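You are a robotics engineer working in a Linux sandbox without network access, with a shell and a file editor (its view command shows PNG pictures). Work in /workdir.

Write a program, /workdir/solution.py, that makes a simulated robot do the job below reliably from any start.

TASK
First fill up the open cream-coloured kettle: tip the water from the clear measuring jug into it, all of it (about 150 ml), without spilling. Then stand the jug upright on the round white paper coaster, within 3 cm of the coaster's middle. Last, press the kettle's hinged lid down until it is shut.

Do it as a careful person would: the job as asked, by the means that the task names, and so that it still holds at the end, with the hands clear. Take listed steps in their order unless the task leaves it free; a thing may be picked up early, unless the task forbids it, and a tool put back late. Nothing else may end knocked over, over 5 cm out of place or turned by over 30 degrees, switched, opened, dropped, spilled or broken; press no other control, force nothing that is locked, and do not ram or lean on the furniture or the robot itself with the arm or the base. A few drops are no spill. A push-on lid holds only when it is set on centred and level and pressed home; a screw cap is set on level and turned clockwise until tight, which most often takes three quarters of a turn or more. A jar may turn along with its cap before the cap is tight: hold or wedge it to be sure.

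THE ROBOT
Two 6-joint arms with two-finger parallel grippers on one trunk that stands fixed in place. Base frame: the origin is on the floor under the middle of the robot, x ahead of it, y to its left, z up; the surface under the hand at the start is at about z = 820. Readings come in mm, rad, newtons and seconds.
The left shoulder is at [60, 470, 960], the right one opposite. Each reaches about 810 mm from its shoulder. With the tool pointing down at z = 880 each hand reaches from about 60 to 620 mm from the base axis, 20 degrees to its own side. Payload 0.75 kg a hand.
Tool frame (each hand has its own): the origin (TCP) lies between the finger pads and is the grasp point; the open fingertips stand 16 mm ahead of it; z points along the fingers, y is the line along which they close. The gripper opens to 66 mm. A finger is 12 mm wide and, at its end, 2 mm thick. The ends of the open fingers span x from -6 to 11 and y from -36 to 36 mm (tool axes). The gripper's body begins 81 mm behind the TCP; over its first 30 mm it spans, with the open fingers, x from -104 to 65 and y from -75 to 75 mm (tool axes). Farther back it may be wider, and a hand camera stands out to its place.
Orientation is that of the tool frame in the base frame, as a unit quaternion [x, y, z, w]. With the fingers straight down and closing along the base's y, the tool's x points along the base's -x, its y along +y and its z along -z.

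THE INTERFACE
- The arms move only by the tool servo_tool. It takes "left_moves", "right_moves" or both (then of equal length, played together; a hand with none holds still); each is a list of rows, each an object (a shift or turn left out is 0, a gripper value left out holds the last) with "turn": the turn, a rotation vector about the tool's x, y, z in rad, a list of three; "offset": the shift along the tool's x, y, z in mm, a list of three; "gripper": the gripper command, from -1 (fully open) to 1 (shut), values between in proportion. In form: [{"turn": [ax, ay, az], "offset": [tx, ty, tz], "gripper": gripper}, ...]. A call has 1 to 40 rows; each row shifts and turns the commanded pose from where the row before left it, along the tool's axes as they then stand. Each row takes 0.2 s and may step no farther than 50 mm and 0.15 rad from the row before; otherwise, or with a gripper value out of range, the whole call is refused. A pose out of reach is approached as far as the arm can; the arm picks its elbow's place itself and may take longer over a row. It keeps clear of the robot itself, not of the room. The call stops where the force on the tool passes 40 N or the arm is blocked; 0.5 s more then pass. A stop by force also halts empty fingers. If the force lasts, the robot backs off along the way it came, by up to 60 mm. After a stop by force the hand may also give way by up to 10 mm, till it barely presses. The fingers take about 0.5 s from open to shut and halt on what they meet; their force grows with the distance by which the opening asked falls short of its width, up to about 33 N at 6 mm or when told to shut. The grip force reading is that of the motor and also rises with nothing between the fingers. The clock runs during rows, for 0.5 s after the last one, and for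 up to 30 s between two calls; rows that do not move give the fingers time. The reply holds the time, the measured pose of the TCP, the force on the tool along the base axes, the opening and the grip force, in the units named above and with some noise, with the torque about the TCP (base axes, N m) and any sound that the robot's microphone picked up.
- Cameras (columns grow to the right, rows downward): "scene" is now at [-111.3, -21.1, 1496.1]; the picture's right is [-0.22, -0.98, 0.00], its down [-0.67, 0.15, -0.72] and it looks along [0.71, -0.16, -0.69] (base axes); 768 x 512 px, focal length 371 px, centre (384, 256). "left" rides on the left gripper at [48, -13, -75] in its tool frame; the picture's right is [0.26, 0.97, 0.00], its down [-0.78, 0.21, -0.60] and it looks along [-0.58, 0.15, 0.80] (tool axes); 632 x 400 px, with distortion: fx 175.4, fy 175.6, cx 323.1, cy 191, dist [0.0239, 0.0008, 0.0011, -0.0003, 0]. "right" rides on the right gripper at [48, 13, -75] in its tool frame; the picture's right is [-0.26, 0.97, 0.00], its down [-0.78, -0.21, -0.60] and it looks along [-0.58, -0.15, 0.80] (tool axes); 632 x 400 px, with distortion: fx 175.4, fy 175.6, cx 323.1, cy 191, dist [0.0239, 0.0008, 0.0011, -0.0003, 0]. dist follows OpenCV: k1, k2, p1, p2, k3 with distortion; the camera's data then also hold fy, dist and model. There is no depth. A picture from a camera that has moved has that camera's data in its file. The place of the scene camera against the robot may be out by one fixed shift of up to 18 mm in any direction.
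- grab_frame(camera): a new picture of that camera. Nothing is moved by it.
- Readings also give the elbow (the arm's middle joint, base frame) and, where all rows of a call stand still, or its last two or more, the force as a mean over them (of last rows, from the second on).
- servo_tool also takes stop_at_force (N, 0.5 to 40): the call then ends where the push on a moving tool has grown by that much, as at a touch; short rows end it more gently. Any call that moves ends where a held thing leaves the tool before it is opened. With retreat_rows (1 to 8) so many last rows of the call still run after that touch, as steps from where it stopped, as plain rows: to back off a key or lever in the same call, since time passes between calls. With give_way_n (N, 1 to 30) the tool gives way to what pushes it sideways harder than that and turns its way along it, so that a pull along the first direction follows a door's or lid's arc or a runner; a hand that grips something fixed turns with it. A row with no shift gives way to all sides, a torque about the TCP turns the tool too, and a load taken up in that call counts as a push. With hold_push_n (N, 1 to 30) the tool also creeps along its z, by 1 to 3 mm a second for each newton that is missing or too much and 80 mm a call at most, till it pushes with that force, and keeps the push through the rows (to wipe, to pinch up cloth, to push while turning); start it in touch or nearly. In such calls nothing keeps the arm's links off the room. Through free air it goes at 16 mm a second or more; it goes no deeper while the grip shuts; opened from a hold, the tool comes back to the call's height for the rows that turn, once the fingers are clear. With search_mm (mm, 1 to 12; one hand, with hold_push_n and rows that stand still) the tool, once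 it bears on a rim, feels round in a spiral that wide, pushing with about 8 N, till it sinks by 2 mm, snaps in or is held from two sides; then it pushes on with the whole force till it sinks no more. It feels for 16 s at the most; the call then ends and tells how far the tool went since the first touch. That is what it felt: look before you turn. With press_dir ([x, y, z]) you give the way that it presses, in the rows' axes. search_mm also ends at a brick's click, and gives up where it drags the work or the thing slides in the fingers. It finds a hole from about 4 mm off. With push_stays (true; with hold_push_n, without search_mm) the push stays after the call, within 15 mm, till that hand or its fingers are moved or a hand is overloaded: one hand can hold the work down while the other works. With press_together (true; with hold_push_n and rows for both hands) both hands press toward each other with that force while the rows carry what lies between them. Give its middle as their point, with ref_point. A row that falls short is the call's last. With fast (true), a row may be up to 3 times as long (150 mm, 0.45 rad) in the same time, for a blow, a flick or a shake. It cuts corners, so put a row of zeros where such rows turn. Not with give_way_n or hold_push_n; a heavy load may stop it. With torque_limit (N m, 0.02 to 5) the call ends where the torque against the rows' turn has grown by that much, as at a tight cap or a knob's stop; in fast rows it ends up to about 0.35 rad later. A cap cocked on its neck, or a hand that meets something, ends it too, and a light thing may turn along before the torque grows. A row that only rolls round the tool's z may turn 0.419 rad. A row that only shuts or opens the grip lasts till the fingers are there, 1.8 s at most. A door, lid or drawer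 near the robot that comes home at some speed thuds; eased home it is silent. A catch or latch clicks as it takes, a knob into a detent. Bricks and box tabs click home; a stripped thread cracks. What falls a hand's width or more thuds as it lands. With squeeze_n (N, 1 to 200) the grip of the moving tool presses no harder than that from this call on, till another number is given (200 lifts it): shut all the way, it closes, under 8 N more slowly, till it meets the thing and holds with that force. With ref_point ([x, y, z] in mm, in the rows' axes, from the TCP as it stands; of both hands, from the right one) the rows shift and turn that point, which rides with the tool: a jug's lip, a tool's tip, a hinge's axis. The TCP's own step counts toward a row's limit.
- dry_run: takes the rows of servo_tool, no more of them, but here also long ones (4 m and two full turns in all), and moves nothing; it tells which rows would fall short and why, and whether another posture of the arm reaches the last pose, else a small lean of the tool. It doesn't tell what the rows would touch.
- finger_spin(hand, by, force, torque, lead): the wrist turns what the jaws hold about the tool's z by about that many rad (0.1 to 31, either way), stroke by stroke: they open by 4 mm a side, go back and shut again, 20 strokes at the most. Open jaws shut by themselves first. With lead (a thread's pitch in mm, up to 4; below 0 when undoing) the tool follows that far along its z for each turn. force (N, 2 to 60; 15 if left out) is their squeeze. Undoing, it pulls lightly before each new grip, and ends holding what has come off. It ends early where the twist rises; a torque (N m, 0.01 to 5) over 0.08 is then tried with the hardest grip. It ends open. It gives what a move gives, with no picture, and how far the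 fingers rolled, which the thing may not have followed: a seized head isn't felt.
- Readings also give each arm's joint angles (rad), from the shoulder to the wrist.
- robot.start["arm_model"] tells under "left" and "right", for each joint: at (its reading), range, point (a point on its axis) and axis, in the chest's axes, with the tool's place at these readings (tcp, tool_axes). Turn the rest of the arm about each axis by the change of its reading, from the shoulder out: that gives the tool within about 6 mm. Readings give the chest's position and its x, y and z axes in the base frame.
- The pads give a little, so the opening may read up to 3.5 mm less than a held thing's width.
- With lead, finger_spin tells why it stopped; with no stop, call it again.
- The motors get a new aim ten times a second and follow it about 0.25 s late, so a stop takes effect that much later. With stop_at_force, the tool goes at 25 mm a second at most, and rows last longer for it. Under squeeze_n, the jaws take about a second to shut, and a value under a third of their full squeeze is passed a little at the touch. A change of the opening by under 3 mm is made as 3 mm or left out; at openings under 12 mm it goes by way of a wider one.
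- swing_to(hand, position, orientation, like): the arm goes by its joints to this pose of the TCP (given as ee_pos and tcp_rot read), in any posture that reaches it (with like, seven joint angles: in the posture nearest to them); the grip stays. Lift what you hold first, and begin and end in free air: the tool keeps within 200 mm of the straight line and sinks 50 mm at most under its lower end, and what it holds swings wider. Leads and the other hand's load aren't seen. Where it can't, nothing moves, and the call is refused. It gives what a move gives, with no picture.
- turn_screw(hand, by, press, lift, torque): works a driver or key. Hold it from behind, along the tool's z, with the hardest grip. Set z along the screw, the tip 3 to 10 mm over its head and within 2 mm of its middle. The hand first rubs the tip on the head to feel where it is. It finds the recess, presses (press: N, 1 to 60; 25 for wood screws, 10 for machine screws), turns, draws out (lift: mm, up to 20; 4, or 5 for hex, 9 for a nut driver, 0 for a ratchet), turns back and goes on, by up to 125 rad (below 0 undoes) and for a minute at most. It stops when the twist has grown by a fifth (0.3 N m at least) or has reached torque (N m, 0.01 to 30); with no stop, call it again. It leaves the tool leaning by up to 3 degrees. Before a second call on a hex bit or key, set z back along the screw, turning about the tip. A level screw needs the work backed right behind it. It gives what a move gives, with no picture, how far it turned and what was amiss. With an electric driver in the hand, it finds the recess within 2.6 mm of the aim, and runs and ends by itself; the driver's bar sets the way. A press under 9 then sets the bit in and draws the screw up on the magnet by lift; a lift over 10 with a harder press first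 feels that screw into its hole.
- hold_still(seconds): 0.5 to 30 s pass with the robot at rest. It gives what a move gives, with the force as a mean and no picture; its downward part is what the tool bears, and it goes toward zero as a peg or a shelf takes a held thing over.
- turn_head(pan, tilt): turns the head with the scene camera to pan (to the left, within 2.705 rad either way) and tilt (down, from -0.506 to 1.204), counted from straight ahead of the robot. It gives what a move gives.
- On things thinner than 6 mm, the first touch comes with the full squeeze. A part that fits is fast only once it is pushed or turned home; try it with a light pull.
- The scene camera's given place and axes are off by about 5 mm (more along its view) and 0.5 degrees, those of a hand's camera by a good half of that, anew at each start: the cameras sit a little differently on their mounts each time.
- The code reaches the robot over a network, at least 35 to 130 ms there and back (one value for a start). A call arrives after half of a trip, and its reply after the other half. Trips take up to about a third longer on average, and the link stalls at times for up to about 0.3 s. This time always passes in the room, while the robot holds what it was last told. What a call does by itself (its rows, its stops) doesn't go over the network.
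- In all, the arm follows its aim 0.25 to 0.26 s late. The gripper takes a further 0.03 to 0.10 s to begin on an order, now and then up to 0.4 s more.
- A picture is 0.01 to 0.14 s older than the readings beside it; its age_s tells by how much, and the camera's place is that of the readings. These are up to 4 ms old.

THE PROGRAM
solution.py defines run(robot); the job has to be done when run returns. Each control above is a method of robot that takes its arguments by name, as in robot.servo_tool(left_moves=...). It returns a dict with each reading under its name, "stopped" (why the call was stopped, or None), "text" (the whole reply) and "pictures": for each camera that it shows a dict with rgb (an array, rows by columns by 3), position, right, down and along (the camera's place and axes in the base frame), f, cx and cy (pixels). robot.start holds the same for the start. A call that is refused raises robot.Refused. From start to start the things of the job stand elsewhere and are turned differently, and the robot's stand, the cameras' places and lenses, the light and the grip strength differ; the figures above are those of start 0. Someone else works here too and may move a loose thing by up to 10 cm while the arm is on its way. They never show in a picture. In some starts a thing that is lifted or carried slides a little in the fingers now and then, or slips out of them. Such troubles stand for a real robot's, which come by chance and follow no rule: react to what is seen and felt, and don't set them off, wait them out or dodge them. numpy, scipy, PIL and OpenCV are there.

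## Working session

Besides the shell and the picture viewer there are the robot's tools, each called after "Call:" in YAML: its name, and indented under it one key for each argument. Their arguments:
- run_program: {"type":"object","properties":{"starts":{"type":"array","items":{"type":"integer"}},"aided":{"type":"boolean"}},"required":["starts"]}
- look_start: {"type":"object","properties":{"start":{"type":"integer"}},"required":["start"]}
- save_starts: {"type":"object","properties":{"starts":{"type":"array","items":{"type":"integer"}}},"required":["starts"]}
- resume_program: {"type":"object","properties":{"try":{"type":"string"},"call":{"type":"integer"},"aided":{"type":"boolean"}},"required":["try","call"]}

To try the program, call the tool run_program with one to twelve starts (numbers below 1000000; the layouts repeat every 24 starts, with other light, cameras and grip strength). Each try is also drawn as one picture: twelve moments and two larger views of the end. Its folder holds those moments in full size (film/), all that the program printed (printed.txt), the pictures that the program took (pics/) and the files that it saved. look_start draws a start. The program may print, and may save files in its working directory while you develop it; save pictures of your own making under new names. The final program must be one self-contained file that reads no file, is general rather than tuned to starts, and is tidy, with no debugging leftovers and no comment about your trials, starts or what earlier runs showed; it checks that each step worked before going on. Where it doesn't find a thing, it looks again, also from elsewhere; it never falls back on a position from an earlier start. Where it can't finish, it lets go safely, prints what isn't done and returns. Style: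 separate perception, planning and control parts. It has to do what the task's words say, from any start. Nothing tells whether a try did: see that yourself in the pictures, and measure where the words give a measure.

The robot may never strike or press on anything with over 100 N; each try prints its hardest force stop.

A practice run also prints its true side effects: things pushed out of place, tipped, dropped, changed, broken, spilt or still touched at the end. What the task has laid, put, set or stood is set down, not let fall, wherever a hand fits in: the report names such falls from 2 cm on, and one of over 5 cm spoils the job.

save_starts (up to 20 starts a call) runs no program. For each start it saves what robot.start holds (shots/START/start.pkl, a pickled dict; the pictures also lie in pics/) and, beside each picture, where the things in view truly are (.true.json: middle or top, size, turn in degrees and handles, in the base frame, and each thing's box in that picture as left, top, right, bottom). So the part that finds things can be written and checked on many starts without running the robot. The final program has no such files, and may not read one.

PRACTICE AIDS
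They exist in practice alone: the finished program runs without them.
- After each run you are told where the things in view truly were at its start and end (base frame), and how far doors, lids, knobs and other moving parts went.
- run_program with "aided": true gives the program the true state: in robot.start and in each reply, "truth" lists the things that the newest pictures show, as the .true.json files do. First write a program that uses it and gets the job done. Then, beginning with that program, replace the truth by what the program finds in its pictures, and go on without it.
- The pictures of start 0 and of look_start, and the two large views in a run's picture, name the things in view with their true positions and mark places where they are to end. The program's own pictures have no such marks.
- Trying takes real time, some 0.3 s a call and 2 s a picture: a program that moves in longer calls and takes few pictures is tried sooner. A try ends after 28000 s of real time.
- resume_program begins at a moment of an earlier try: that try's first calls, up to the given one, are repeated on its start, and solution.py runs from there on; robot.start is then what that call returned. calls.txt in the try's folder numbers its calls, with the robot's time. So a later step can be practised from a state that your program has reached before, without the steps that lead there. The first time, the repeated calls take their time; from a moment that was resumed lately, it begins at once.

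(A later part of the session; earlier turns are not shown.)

```bash
cd /workdir; cat src/a_geom.py src/b_shapes.py
```

```text
"""Fill the kettle from the measuring jug, stand the jug on the coaster, shut the kettle's lid.

Lengths are in mm and angles in rad; poses are 4 x 4 matrices in the base frame.
The parts are: shapes of the things, perception, planning, control, and the job itself.
"""
import itertools
from collections import namedtuple
from functools import partial

import cv2
import numpy as np
from scipy.spatial.transform import Rotation

# ======================================================================================
# Poses
# ======================================================================================

DEG = np.pi / 180
UP = np.array([0.0, 0.0, 1.0])


def shift(v):
    """Pose(s) that shift by v."""
    v = np.asarray(v, float)
    pose = np.tile(np.eye(4), v.shape[:-1] + (1, 1))
    pose[..., :3, 3] = v
    return pose


def turn(axis, angle):
    """Pose(s) that turn about the axis 0, 1 or 2."""
    angle = np.asarray(angle, float)
    pose = np.tile(np.eye(4), angle.shape + (1, 1))
    i, j = (axis + 1) % 3, (axis + 2) % 3
    pose[..., i, i] = pose[..., j, j] = np.cos(angle)
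    pose[..., j, i] = np.sin(angle)
    pose[..., i, j] = -np.sin(angle)
    return pose


def twist(v):
    """Pose(s) from a shift and a rotation vector, six numbers each."""
    v = np.asarray(v, float)
    pose = shift(v[..., :3])
    pose[..., :3, :3] = Rotation.from_rotvec(v[..., 3:].reshape(-1, 3)).as_matrix().reshape(v.shape[:-1] + (3, 3))
    return pose


def untwist(pose):
    rotvec = Rotation.from_matrix(pose[..., :3, :3].reshape(-1, 3, 3)).as_rotvec()
    return np.concatenate([place(pose), rotvec.reshape(pose.shape[:-2] + (3,))], -1)


def place(pose):
    return pose[..., :3, 3]


def heading(pose):
    return np.arctan2(pose[..., 1, 0], pose[..., 0, 0])


def lean(pose):
    return np.arccos(np.clip(pose[..., 2, 2], -1, 1))


def inverse(pose):
    return np.linalg.inv(pose)


def apply(pose, points):
    """Points (n x 3) under pose(s)."""
    return points @ np.swapaxes(pose[..., :3, :3], -1, -2) + pose[..., None, :3, 3]


def vec(x, y, z):
    return np.stack(np.broadcast_arrays(x, y, z), -1).astype(float)


def toward(azimuth):
    return vec(np.cos(azimuth), np.sin(azimuth), 0)


def norm(v):
    return np.sqrt((v * v).sum(-1))


def unit(v):
    return v / (norm(v)[..., None] + 1e-9)


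def wrap(angle):
    return (angle + np.pi) % (2 * np.pi) - np.pi


def standing(x, y, yaw, z):
    return shift(vec(x, y, z)) @ turn(2, yaw)


def pointing(azimuth, dip, roll=0.0):
    """Tool turned to point along an azimuth, dipped below the level, its camera underneath at roll 0."""
    return turn(2, azimuth) @ turn(1, np.pi / 2 + dip) @ turn(2, roll)


def gap_between(pose, goal):
    """Shift and turn, in the base axes, that take a pose to the goal."""
    return np.r_[place(goal) - place(pose), Rotation.from_matrix(goal[:3, :3] @ pose[:3, :3].T).as_rotvec()]


def nudged(poses, by):
    """Poses shifted and turned about their own origins, in the base axes."""
    change = twist(by)
    result = np.array(np.broadcast_arrays(poses, change)[0])
    result[..., :3, :3] = change[..., :3, :3] @ poses[..., :3, :3]
    result[..., :3, 3] += place(change)
    return result


def blend(a, b, count):
    """Poses on the straight way from a (left out) to b; a and b may be stacks of poses."""
    share = np.arange(1, count + 1)[:, None] / count
    spin = untwist(inverse(a) @ b)[..., None, :] * share * [0, 0, 0, 1, 1, 1]
    poses = a[..., None, :, :] @ twist(spin)
    poses[..., :3, 3] = place(a)[..., None, :] + share * (place(b) - place(a))[..., None, :]
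    return poses


# ======================================================================================
# Shapes of the things
# ======================================================================================

COUNTER = 820.0

# A tapered wall, drawn out to a spout that points along x; spout_width is an angle.
Wall = namedtuple("Wall", "foot top height spout spout_width spout_start")
# A bar bent through corners (x, z); its section is an ellipse with these half axes.
Bar = namedtuple("Bar", "corners bend thick wide")

# Jug: origin in the middle of its foot, x toward the spout.
JUG = Wall(49.0, 59.5, 145.0, 14.5, 0.35, 99.0)
JUG_HANDLE = Bar(((-58.0, 132.5), (-93.0, 129.0), (-93.0, 26.0)), 16.0, 5.2, 9.0)
JUG_LIP = np.array([JUG.top + JUG.spout, 0.0, JUG.height])
HANDLE_X = JUG_HANDLE.corners[1][0]

# Kettle: origin in the middle of its foot, x toward the spout.
KETTLE = Wall(80.5, 59.5, 197.0, 19.5, 0.27, 140.0)
KETTLE_HANDLE = Bar(((-60.0, 182.5), (-122.0, 182.5), (-130.0, 51.0), (-68.0, 36.0)), 28.0, 10.6, 10.8)
KETTLE_MOUTH, BAND_HEIGHT, BAND_RADIUS = 56.0, 16.5, 76.0
HINGE = np.array([-61.5, 0.0, 199.0])
LID_OPEN, LID_LENGTH, LID_RADIUS, LID_THICK, KNOB = 82 * DEG, 101.0, 56.5, 5.0, 74.0

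COASTER_RADIUS = 48.0
MUG = Wall(38.0, 39.0, 95.0, 0.0, 1.0, 0.0)

# Cuts through a finger: the tool's z, and the spans in x and outward from its gripping face.
FINGER_SECTIONS = ((17, (-6, 8), (0, 2)), (-35, (-22, 20), (2, 22)), (-52, (-28, 27), (3, 25)), (-70, (-20, 18), (4, 26)))


def wall_points(wall, angle, z):
    rise = np.clip((z - wall.spout_start) / (wall.height - wall.spout_start), 0, 1)
    radius = (wall.foot + (wall.top - wall.foot) * z / wall.height
              + wall.spout * rise ** 2 * np.exp(-(wrap(angle) / wall.spout_width) ** 2))
    return vec(radius * np.cos(angle), radius * np.sin(angle), z)


def bar_points(bar):
    """Rings of points round a bar, whose far end is rounded."""
    corners = np.insert(np.array(bar.corners), 1, 0, axis=1)
    t = np.linspace(0, 1, 7)[:, None]
    line = [corners[:1]]
    for before, corner, after in zip(corners, corners[1:], corners[2:]):
        line.append(corner + bar.bend * ((1 - t) ** 2 * unit(before - corner) + t ** 2 * unit(after - corner)))
    line = np.concatenate(line + [corners[-1:]])
    length = np.r_[0, np.cumsum(norm(np.diff(line, axis=0)))]
    to_end = np.r_[np.linspace(length[-1], 8, int(length[-1] / 4.5)), 4, 1.5, 0.2]
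    line = np.stack([np.interp(length[-1] - to_end, length, c) for c in line.T], -1)
    across = np.cross(unit(np.gradient(line, axis=0)), [0, 1, 0])[:, None]
    angle = np.arange(20)[:, None] * np.pi / 10
    section = bar.thick * np.cos(angle) * across + bar.wide * np.sin(angle) * np.array([0, 1, 0])
    return line[:, None] + np.sqrt(1 - np.maximum(1 - to_end / 8, 0) ** 2)[:, None, None] * section


def lid_frame(opening):
    """The lid in the kettle's frame: origin on the hinge, x toward its free edge, z out of its top."""
    return shift(HINGE) @ turn(1, -opening)


def from_segment(points, a, b):
    a, b = np.asarray(a, float), np.asarray(b, float)
    along = np.clip((points - a) @ (b - a) / ((b - a) @ (b - a)), 0, 1)
    return norm(points - a - along[..., None] * (b - a))


def from_prism(across, along):
    """Distance from a solid, given the signed distances from its side and from its ends."""
    return np.hypot(np.maximum(across, 0), np.maximum(along, 0)) + np.minimum(np.maximum(across, along), 0)


def from_wall(points, wall):
    z = points[..., 2]
    radius = wall.foot + (wall.top - wall.foot) * np.clip(z / wall.height, 0, 1)
    return from_prism(np.hypot(points[..., 0], points[..., 1]) - radius, z - wall.height)


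def from_bar(points, bar):
    corners = np.insert(np.array(bar.corners), 1, 0, axis=1)
    return np.minimum.reduce([from_segment(points, a, b) for a, b in zip(corners, corners[1:])]) - bar.wide


def from_lid(points, opening=LID_OPEN):
    p = apply(inverse(lid_frame(opening)), points)
    outline = np.maximum(np.hypot(p[..., 0] + HINGE[0], p[..., 1]) - LID_RADIUS, p[..., 0] - LID_LENGTH)
    return np.minimum(from_prism(outline, np.abs(p[..., 2] - 2) - LID_THICK), norm(p - [KNOB, 0, 18]) - 13)


def from_kettle_body(points):
    spout = from_segment(points, (52, 0, 184), (70, 0, 187)) - 9
    switch = from_segment(points, (-40, 68, 22), (-60, 104, 22)) - 16
    return np.minimum.reduce([from_wall(points, KETTLE), from_bar(points, KETTLE_HANDLE), spout, switch])


def from_jug(points):
    spout = from_segment(points, (50, 0, 120), (66, 0, 138)) - 10
    return np.minimum.reduce([from_wall(points, JUG), from_bar(points, JUG_HANDLE), spout])
```

```bash
cd /workdir; cat src/c_see.py
```

```text
# ======================================================================================
# Perception: pictures, and outlines matched to their edges
# ======================================================================================

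class View:
    """A picture with its camera, and maps of its edges."""

    def __init__(self, picture):
        self.pose = np.eye(4)
        self.pose[:3] = np.transpose([picture[key] for key in ("right", "down", "along", "position")])
        self.focal = picture["f"], picture.get("fy", picture["f"])
        self.centre = picture["cx"] - 0.5, picture["cy"] - 0.5
        self.dist = picture.get("dist")
        red, green, blue = np.moveaxis(cv2.GaussianBlur(picture["rgb"].astype(np.float32), (0, 0), 0.7), -1, 0)
        level = (red + green + blue) / 3 + 20
        self.tones = {"dark": -np.log(level),
                      "cool": cv2.GaussianBlur((2 * blue - red - green) / level, (0, 0), 0.7),
                      "green": cv2.GaussianBlur((green - red) / level, (0, 0), 0.7)}
        self.clear = np.ones(level.shape, np.uint8)
        self.maps = {}

    def pixels(self, points, pose=np.eye(4)):
        """Columns and rows at which the points of a thing at this pose, or at these poses, show."""
        relative = (inverse(self.pose) @ pose).astype(np.float32)
        x, y, z = np.moveaxis(relative[..., :3, :3] @ points.T.astype(np.float32) + relative[..., :3, 3:], -2, 0)
        z = np.maximum(z, 0.3 * np.maximum(np.abs(x), np.abs(y)) + 1e-3)
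        x, y = x / z, y / z
        if self.dist is not None:
            k1, k2, p1, p2, k3 = map(float, self.dist)
            r = np.minimum(x * x + y * y, 6)
            grow = 1 + r * (k1 + r * (k2 + r * k3)) + 2 * (p1 * y + p2 * x)
            x, y = x * grow + p2 * r, y * grow + p1 * r
        return self.focal[0] * x + self.centre[0], self.focal[1] * y + self.centre[1]

    def sample(self, image, points, pose=np.eye(4)):
        return read(image, *self.pixels(points, pose))

    def hide(self, corners):
        """Mark the part of the picture that a convex body with these corners covers."""
        hull = cv2.convexHull(np.transpose(self.pixels(corners)).astype(np.int32))
        cv2.fillConvexPoly(self.clear, hull, 0)
        cv2.polylines(self.clear, [hull], True, 0, 9)

    def hide_balls(self, middles, radii):
        depths = apply(inverse(self.pose), middles)[:, 2]
        for column, row, depth, radius in zip(*self.pixels(middles), depths, radii):
            if depth > radius:
                cv2.circle(self.clear, (int(column), int(row)), int(self.focal[0] * radius / depth), 0, -1)

    def edges(self, tone, blur):
        """Four channels: the doubled direction of any edge, and the direction in which the tone grows."""
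        if (tone, blur) not in self.maps:
            self.maps[tone, blur] = (cv2.GaussianBlur(self.edges(tone, 0), (0, 0), blur) * (1 + blur * blur) ** 0.5
                                     if blur else self.sharp_edges(tone))
        return self.maps[tone, blur]

    def sharp_edges(self, tone):
        slopes = {name: (cv2.Scharr(image, -1, 1, 0) + 1j * cv2.Scharr(image, -1, 0, 1)) / (32 * FAINT_EDGE[name])
                  for name, image in self.tones.items()}

        def strength_nearby(energy):
            return 1 + (energy + cv2.dilate(energy, np.ones((3, 3)))) / 2

        any_edge = sum(s * s for s in slopes.values()) / strength_nearby(sum(np.abs(s) ** 2 for s in slopes.values()))
        growth = slopes[tone] * np.abs(slopes[tone]) / strength_nearby(np.abs(slopes[tone]) ** 2)
        maps = np.stack([any_edge.real, any_edge.imag, growth.real, growth.imag], -1)
        return (maps * self.clear[..., None]).astype(np.float32)


FAINT_EDGE = {"dark": 0.02, "cool": 0.02, "green": 0.02}       # change of a tone per pixel


def hand_view(picture, tool, opening):
    """The view of a hand's camera, without what its own fingers cover."""
    view = View(picture)
    for side in (-1, 1):
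        corners = [(x, side * (opening / 2 + y), z) for z, xs, ys in FINGER_SECTIONS for x in xs for y in ys]
        view.hide(apply(tool, np.array(corners, float)))
    return view


def field_of(view, tool):
    """For a hand's view at this tool pose: a function that tells which points would show from other tool poses."""
    return lambda tools, points: view.sample(view.clear, points, tool @ inverse(tools)) > 0


def read(image, columns, rows):
    """An image's values between its pixels; 0 outside."""
    flat = [np.asarray(a, np.float32).reshape(-1, a.shape[-1]) for a in (columns, rows)]
    return cv2.remap(image, *flat, cv2.INTER_LINEAR).reshape(columns.shape + image.shape[2:])


# Short strokes of an outline: their ends, a point on their inner side, and how much each counts
# as an edge of any kind and as one toward whose inner side the thing's tone grows.
Strokes = namedtuple("Strokes", "start end inner weights")


def strokes(line, inner, plain, toned, keep=True):
    count = len(line) - 1
    weights = np.stack([np.broadcast_to(w, count) for w in (plain, toned)], -1)
    keep = np.broadcast_to(keep, count)
    return Strokes(line[:-1][keep], line[1:][keep], np.broadcast_to(inner, line.shape)[1:][keep], weights[keep])


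def gather(parts):
    return Strokes(*(np.concatenate(field) for field in zip(*parts)))


def silhouette(rings, eye, plain, toned):
    """Strokes where the lines of sight graze a surface that is given as rings of points."""
    normals = np.cross(np.roll(rings, -1, 1) - np.roll(rings, 1, 1), np.gradient(rings, axis=0))
    facing = (unit(normals) * (eye - rings)).sum(-1)
    following = np.roll(facing, -1, 1)
    index, parts = np.arange(len(rings)), []
    for sign in (1, -1):
        crossing = (sign * facing > 0) & (sign * following <= 0)
        at = crossing.argmax(1)
        share = (facing / (facing - following + 1e-9))[index, at, None]
        line = (1 - share) * rings[index, at] + share * np.roll(rings, -1, 1)[index, at]
        found = crossing.any(1)
        keep = found[1:] & found[:-1] & (norm(np.diff(line, axis=0)) < 25)
        parts.append(strokes(line, rings.mean(1), plain, toned, keep))
    return gather(parts)


ROUND = np.linspace(-np.pi, np.pi, 61)


def wall_rings(wall, low):
    return wall_points(wall, ROUND[None, :-1], np.linspace(low, wall.height, 22)[:, None])


def faces_eye(wall, z, eye):
    """For each stroke round a wall at this height, whether the wall's outside faces the eye."""
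    angle = ROUND[1:] - np.pi / 60
    normals = toward(angle) - (wall.top - wall.foot) / wall.height * UP
    return (normals * (eye - wall_points(wall, angle, z))).sum(-1) > 0


def jug_body_outline(eye):
    parts = [silhouette(wall_rings(JUG, 5), eye, 0.5, 0.5)]
    for z, end_faces_eye, weight_within in ((1.0, eye[2] < 0, 0.1), (JUG.height, eye[2] > JUG.height, 0.5)):
        outermost = faces_eye(JUG, z, eye) != end_faces_eye
        parts.append(strokes(wall_points(JUG, ROUND, z), z * UP, np.where(outermost, 0.5, weight_within), 0.5 * outermost))
    return gather(parts)


def jug_outline(eye):
    return gather([jug_body_outline(eye), silhouette(bar_points(JUG_HANDLE), eye, 0.5, 0.5)])


def kettle_body_outline(eye):
    near, mouth_shows = faces_eye(KETTLE, 0, eye), eye[2] > KETTLE.height + 10
    return gather([silhouette(wall_rings(KETTLE, BAND_HEIGHT), eye, 0.5, 0),
                   strokes(BAND_RADIUS * toward(ROUND), 30 * UP, 0.1, 0.9, near),
                   strokes(wall_points(KETTLE, ROUND, BAND_HEIGHT), wall_points(KETTLE, ROUND, -20), 0.1, 0.9, near),
                   strokes(wall_points(KETTLE, ROUND, KETTLE.height), KETTLE.height * UP, 0.3, 0.7 * mouth_shows)])


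def lid_outline(eye, opening):
    x, y = np.minimum(LID_RADIUS * np.cos(ROUND) - HINGE[0], LID_LENGTH), LID_RADIUS * np.sin(ROUND)
    top, underside = (apply(lid_frame(opening), vec(x, y, z)) for z in (LID_THICK, -2))
    middle, normal = top.mean(0), lid_frame(opening)[:3, 2]
    top_outermost = (((top[1:] - middle) * (eye - top[1:])).sum(-1) > 0) != (normal @ (eye - middle) > 0)
    return gather([strokes(top, middle - 4 * normal, 0.2, 0.6, top_outermost),
                   strokes(underside, middle - 4 * normal, 0.2, 0.6, ~top_outermost)])


def kettle_outline(eye, opening):
    return gather([kettle_body_outline(eye), silhouette(bar_points(KETTLE_HANDLE), eye, 0.2, 0.8), lid_outline(eye, opening)])


def coaster_outline(eye):
    return strokes(COASTER_RADIUS * toward(ROUND), np.zeros(3), 0.4, 0.6)


def mug_outline(eye):
    return gather([silhouette(wall_rings(MUG, 2), eye, 1, 0), strokes(wall_points(MUG, ROUND, MUG.height), MUG.height * UP, 1, 0),
                   strokes(wall_points(MUG, ROUND, 0), np.zeros(3), 1, 0, faces_eye(MUG, 0, eye))])


def from_opaque_kettle(points, opening):
    return np.minimum.reduce([from_wall(points, KETTLE), from_bar(points, KETTLE_HANDLE) + 5, from_lid(points, opening)])


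# How a thing looks: its outline from an eye, the nearly round part of that, the tone that is stronger within it,
# and the distance from its own opaque parts. The milky jug and the white coaster look cooler than the warm room.
Looks = namedtuple("Looks", "outline body tone opaque")
JUG_LOOKS = Looks(jug_outline, jug_body_outline, "cool", None)
COASTER_LOOKS = Looks(coaster_outline, coaster_outline, "cool", None)
MUG_LOOKS = Looks(mug_outline, mug_outline, "dark", None)


def kettle_looks(opening):
    return Looks(partial(kettle_outline, opening=opening), kettle_body_outline, "dark",
                 partial(from_opaque_kettle, opening=opening))


def solid(distance, pose):
    """The distance from a thing at this pose, for points in the base frame."""
    return lambda points: distance(apply(inverse(pose), points))


def in_sight(view, points, solids):
    """Which points show in the picture; solids are functions that give the distance from opaque things."""
    shown = view.sample(view.clear, points) > 0
    to_eye = place(view.pose) - points
    steps = np.minimum(np.cumsum(np.linspace(5, 20, 36)), norm(to_eye)[:, None])
    rays = points[:, None] + steps[..., None] * unit(to_eye)[:, None]
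    for distance in solids:
        shown &= distance(rays).min(-1) > -2
    return shown


class Match:
    """Tells how well the outline of a thing near a given pose lies on the edges of a picture."""

    def __init__(self, view, looks, pose, solids=()):
        every = looks.outline(place(inverse(pose) @ view.pose))
        solids = list(solids) + ([solid(looks.opaque, pose)] if looks.opaque else [])
        shown = in_sight(view, apply(pose, (every.start + every.end) / 2), solids)
        start, end, inner = (np.dot([1, 1j], view.pixels(p, pose)) for p in every[:3])
        length = np.abs(end - start)
        inward = 1j * (end - start) / (length + 1e-6)
        inward *= np.sign(((inner - start) / inward).real)
        plain, toned = every.weights.T * length
        shown[0] |= not shown.any()
        self.view, self.tone, self.points = view, looks.tone, ((every.start + every.end) / 2)[shown]
        self.pattern = np.stack([plain * (inward ** 2).real, plain * (inward ** 2).imag,
                                 toned * inward.real, toned * inward.imag], -1)[shown].astype(np.float32)
        self.length = (plain + toned)[shown].sum() + 1e-6
        self.share = self.length / (plain + toned).sum()

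    def pixels(self, poses, blur=0):
        """The length of outline that lies on edges, for each pose."""
        values = self.view.sample(self.view.edges(self.tone, blur), self.points, poses)
        return values.reshape(values.shape[:-2] + (-1,)) @ self.pattern.ravel()

    def quality(self, poses, blur=0):
        return self.pixels(poses, blur) / self.length


def best_change(worth, spread, blurs, stiffness, size, near=None):
    """Differential evolution, from blurred to sharp edges, for the change that has most worth(changes, blur).

    A change as large as spread has to gain stiffness pixels of matched outline."""
    rng = np.random.default_rng(0)
    spread = np.asarray(spread, float)
    crowd = rng.normal(size=(12 * size, len(spread))) * rng.uniform(0.3, 1.3, (12 * size, 1))
    crowd[0] = 0
    if near is not None:
        crowd = near / spread + 0.4 * crowd

    def value(changes, blur):
        return worth(changes * spread, blur) - stiffness * (changes ** 2).sum(1)

    for blur in blurs:
        values = value(crowd, blur)
        best = np.argsort(-values)[:size]
        crowd, values = crowd[best], values[best]
        for _ in range(3 * len(spread)):
            leaders = crowd[np.argsort(-values)[rng.integers(size // 4, size=size)]]
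            one, another = crowd[rng.integers(size, size=(2, size))]
            trial = (crowd + rng.uniform(0, 0.8, (size, 1)) * (leaders - crowd) + rng.uniform(0.2, 0.8, (size, 1)) * (one - another)
                     + 0.01 * blur * rng.normal(size=crowd.shape))
            tried = value(trial, blur)
            better = tried > values
            crowd[better], values[better] = trial[better], tried[better]
    return crowd[values.argmax()] * spread


# ======================================================================================
# Perception: finding the things
# ======================================================================================

Found = namedtuple("Found", "pose quality")
WORKPLACE = ((180, 860), (-520, 560))
SURE, LIKELY = 0.35, 0.24           # qualities of a match
# Doubts about a pose, in mm and rad: of the empty hand after a long and a short move, and so of the held jug.
FAR_DOUBT, NEAR_DOUBT = (22.0, 0.09), (4.0, 0.02)
CARRIED_DOUBT, NUDGED_DOUBT = (12.0, 0.075), (6.0, 0.03)


def square(half, step):
    offsets = np.arange(-half, half + 1, step)
    return vec(offsets[:, None], offsets[None, :], 0).reshape(-1, 3)


def likely_places(view, looks, area, count):
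    """Places on the counter where the round part of the thing matches best."""
    body = Looks(looks.body, None, looks.tone, None)
    places, worth = [], []
    for x, y in itertools.product(*(np.arange(low + 70, high + 70, 147) for low, high in area)):
        pose = standing(x, y, 0, COUNTER)
        match = Match(view, body, pose)
        places.append(place(pose) + square(70, 7))
        worth.append(match.quality(shift(places[-1]), 1.5) * match.share)
    places, worth = np.concatenate(places), np.concatenate(worth)
    for _ in range(count):
        best = places[worth.argmax()]
        worth[norm(places - best) < 40] = -1
        yield best


def stood(view, looks, pose, solids, spread=(6, 6, 0, 0.1)):
    """The best match near this pose of a thing that stands upright."""
    def moved(changes):
        return shift(changes[..., :3]) @ pose @ turn(2, changes[..., 3])

    match = Match(view, looks, pose, solids)
    best = moved(best_change(lambda changes, blur: match.pixels(moved(changes), blur), spread, (1.5, 0.7), 2.0, 50))
    match = Match(view, looks, best, solids)
    return Found(best, match.quality(best, 0.7) * min(1, match.share / 0.6))


def search(view, looks, solids, area):
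    """The best match anywhere in the area, in any heading, of a thing that stands upright on the counter."""
    found = []
    for spot in likely_places(view, looks, area, 4):
        tried = []
        for yaw in np.arange(24) * 15 * DEG:
            pose = shift(spot) @ turn(2, yaw)
            match = Match(view, looks, pose, solids)
            poses = shift(square(12, 4)) @ pose
            quality = match.quality(poses, 1.5) * min(1, match.share / 0.6)
            tried.append(Found(poses[quality.argmax()], quality.max()))
        found += sorted(tried, key=lambda f: -f.quality)[:2]
    found = [stood(view, looks, f.pose, solids) for f in sorted(found, key=lambda f: -f.quality)[:4]]
    return max(found, key=lambda f: f.quality)


def bare_counter(view, near):
    """A mask of the pixels that have the colour which the counter has round this place."""
    around = vec(near[0] + 60, near[1], COUNTER) + square(220, 10)
    around = around[in_sight(view, around, ())]
    mask = view.clear > 0
    for tone, limit in (("cool", 0.09), ("green", 0.045), ("dark", 0.55)):
        mask &= np.abs(view.tones[tone] - np.median(view.sample(view.tones[tone], around))) < limit
    return mask.astype(np.uint8)


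def is_white_disc(view, bare, pose, solids):
    """Whether a good part of a coaster at this pose shows, lighter and cooler than the bare counter round it."""
    disc = square(42, 6)
    inside, around = (apply(pose, points) for points in (disc[norm(disc) < 42], 62 * toward(ROUND)))
    inside_shows, around_shows = in_sight(view, inside, solids), in_sight(view, around, solids)
    if min(inside_shows.mean(), around_shows.mean()) < 0.3 or view.sample(bare, around[around_shows]).mean() < 0.7:
        return False
    dark, cool = (view.sample(view.tones[tone], inside[inside_shows])
                  - np.median(view.sample(view.tones[tone], around[around_shows])) for tone in ("dark", "cool"))
    return np.percentile(dark, 30) < -0.05 and np.percentile(dark, 85) < 0.25 and 0.05 < np.median(cool) < 0.25


def search_coaster(view, bare, solids, area):
    found = [stood(view, COASTER_LOOKS, shift(spot), solids, (5, 5, 0, 0))
             for spot in likely_places(view, COASTER_LOOKS, area, 12)]
    white = [f for f in found if is_white_disc(view, bare, f.pose, solids)]
    return max(white + [Found(None, 0.0)], key=lambda f: f.quality)


def locate(views, looks, pose, pivot, doubt, solids=(), landmarks=()):
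    """The best match in all six freedoms near this pose; doubt is a shift and a turn about the pivot.

    Landmarks (looks and pose) that stand fixed beside the thing are matched along with it at first."""
    spread = np.repeat(doubt, 3)
    things = [(looks, pose, solids)] + [(*landmark, ()) for landmark in landmarks]

    def motion(changes):
        return shift(pivot) @ twist(changes) @ shift(-pivot)

    def improved(change, blurs):
        so_far = np.eye(4) if change is None else motion(change)
        matches = [(Match(view, kind, so_far @ at, hidden_by), at) for view in views for kind, at, hidden_by in things]
        length = sum(match.length for match, _ in matches)
        stiffness = 3 + length / (150 if landmarks else 100)

        def on_edges(changes, blur):
            motions = motion(changes)
            return sum(match.pixels(motions @ at, blur) for match, at in matches)

        change = best_change(on_edges, spread, blurs, stiffness, 120, change)
        pixels = on_edges(change, blurs[-1])
        return change, pixels / max(length, 150), pixels - LIKELY * length - stiffness * ((change / spread) ** 2).sum()

    starts = [(None, blurs) for blurs in ((6, 3, 1.5), (3.5, 2, 1), (2, 1))]
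    if doubt in (FAR_DOUBT, CARRIED_DOUBT):
        starts += [(None, (10, 6, 3))] + [(way * spread * axis, (6, 3, 1.5)) for axis in np.eye(6)[:3] for way in (-1.2, 1.2)]
    change, quality, _ = max((improved(improved(*start)[0], (2, 1, 0.7)) for start in starts), key=lambda fit: fit[2])
    if landmarks:
        return locate(views, looks, motion(change) @ pose, pivot, NUDGED_DOUBT, solids)
    return Found(motion(change) @ pose, quality)


def sight_jug(view, world, pivot):
    """The standing jug's match in a hand's first view of it, and its turn if that clearly differs from the known one."""
    def match_at(yaw):
        return locate([view], JUG_LOOKS, world.jug @ turn(2, yaw), pivot, FAR_DOUBT, world.kettle_solid(),
                      [(kettle_looks(world.opening), world.kettle)])

    seen = match_at(0)
    if seen.quality < SURE + 0.07:
        rival = max(map(match_at, (-0.75, -0.5, -0.25, 0.25, 0.5, 0.75)), key=lambda f: f.quality)
        yaw = wrap(heading(rival.pose) - heading(world.jug))
        if abs(yaw) > 0.15 and rival.quality > max(LIKELY, seen.quality) + 0.06:
            return rival, yaw
    return seen, 0.0


def around(pose):
    """The area within which someone may have moved a thing, or all of the workplace."""
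    return WORKPLACE if pose is None else [(middle - 140, middle + 140) for middle in place(pose)[:2]]


def out_of_sight(view, looks, pose, solids):
    """Whether a thing may still stand at this pose, too much covered to be made out."""
    match = Match(view, looks, pose, solids)
    return match.share < 0.3 or match.quality(shift(square(4, 2)) @ pose, 0.7).max() > LIKELY


def track(view, looks, last, solids):
    """The pose of an upright thing that last stood at this one, if at any; None if it is lost."""
    found = Found(None, 0.0) if last is None else stood(view, looks, last, solids, (6, 6, 0, 0.04))
    if found.quality < SURE + 0.07:
        rival = search(view, looks, solids, around(last))
        if last is not None:
            # Where the handle hardly shows, a wrong heading can match a little better than the right one.
            way = place(rival.pose) - place(last)
            found = max(found, stood(view, looks, shift(way) @ last, solids, (6, 6, 0, 0.04)), key=lambda f: f.quality)
        if last is None or rival.quality > found.quality + (0.2 if norm(way) < 12 else 0.04):
            found = rival
    if found.quality > SURE:
        return found.pose
    return last if last is not None and out_of_sight(view, looks, last, solids) else None


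def track_coaster(view, bare, last, solids):
    found = search_coaster(view, bare, solids, around(last))
    if found.quality > SURE:
        return found.pose
    if last is not None and (out_of_sight(view, COASTER_LOOKS, last, solids) or is_white_disc(view, bare, last, solids)):
        return last
    return None


def search_mugs(view, solids):
    """The places of mugs and the like, apart from the given things."""
    spots = [spot for spot in likely_places(view, MUG_LOOKS, WORKPLACE, 8) if all(far(spot[None]) > 75 for far in solids)]
    found = [stood(view, MUG_LOOKS, shift(spot), solids, (5, 5, 0, 0)) for spot in spots]
    return [place(f.pose) for f in found if f.quality > SURE + 0.03]


def lid_raised(view, kettle):
    """How well a raised lid matches, at whatever opening it does best."""
    matches = [Match(view, Looks(partial(lid_outline, opening=opening), None, "dark", None), kettle)
               for opening in np.linspace(30 * DEG, LID_OPEN, 11)]
    return max(match.quality(shift(square(2, 2)) @ kettle, 0.7).max() for match in matches)


def free_spots(view, bare, jug, coaster):
    """Places near the standing jug, its own first, that have bare counter all round."""
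    spots = place(jug) + square(200, 40)
    spots = spots[np.argsort(norm(spots - place(jug)))]
    foot = square(72, 12)
    points = spots[:, None] + foot[norm(foot) <= 72]
    behind_jug = ~in_sight(view, points.reshape(-1, 3), [lambda p: solid(from_jug, jug)(p) - 12]).reshape(points.shape[:2])
    behind_jug &= norm(points - place(jug)) < 130
    free = (view.sample(bare, points.reshape(-1, 3)).reshape(points.shape[:2]) | behind_jug).mean(1) > 0.98
    if coaster is not None:
        free &= norm(spots - place(coaster)) > 120
    free[0] = True
    return spots[free][:30]


def moved(before, after):
    if before is None or after is None:
        return before is not after
    return norm(place(after) - place(before)) > 12 or abs(wrap(heading(after) - heading(before))) > 0.15


class World:
    """Where the things stand, as the scene camera shows them; a pose is None while it is not known."""

    def __init__(self):
        self.kettle = self.jug = self.coaster = self.spots = None
        self.mugs, self.failed_moves = [], []
        self.opening = LID_OPEN
        self.all_in_view = False

    def kettle_solid(self):
        return [] if self.kettle is None else [solid(kettle_looks(self.opening).opaque, self.kettle)]

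    def update(self, view, held_jug=None):
        """Follow the things in a view of the scene camera. Returns whether one of them has moved."""
        before = self.kettle, self.jug, self.coaster
        kettle = track(view, kettle_looks(self.opening), self.kettle, [] if held_jug is None else [solid(from_jug, held_jug)])
        if kettle is not None:
            self.kettle = kettle
        if held_jug is None:
            self.jug = track(view, JUG_LOOKS, self.jug, self.kettle_solid())
        jug = self.jug if held_jug is None else held_jug
        self.all_in_view = kettle is not None and jug is not None
        if self.all_in_view:
            self.update_coaster(view, jug)
        return any(moved(*pair) for pair in zip(before, (self.kettle, self.jug, self.coaster)))

    def update_coaster(self, view, jug):
        bare = bare_counter(view, place(self.kettle) + [0, 120, 0])
        self.coaster = track_coaster(view, bare, self.coaster, self.kettle_solid() + [solid(from_jug, jug)])

    def chart_counter(self, view):
        """Note where the counter is free, and where mugs stand."""
        self.spots = free_spots(view, bare_counter(view, place(self.jug) - [0, 120, 0]), self.jug, self.coaster)
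        seen = search_mugs(view, self.kettle_solid() + [solid(from_jug, self.jug)])
        self.mugs = seen + [mug for mug in self.mugs if all(norm(mug - other_mug) > 110 for other_mug in seen)]
```

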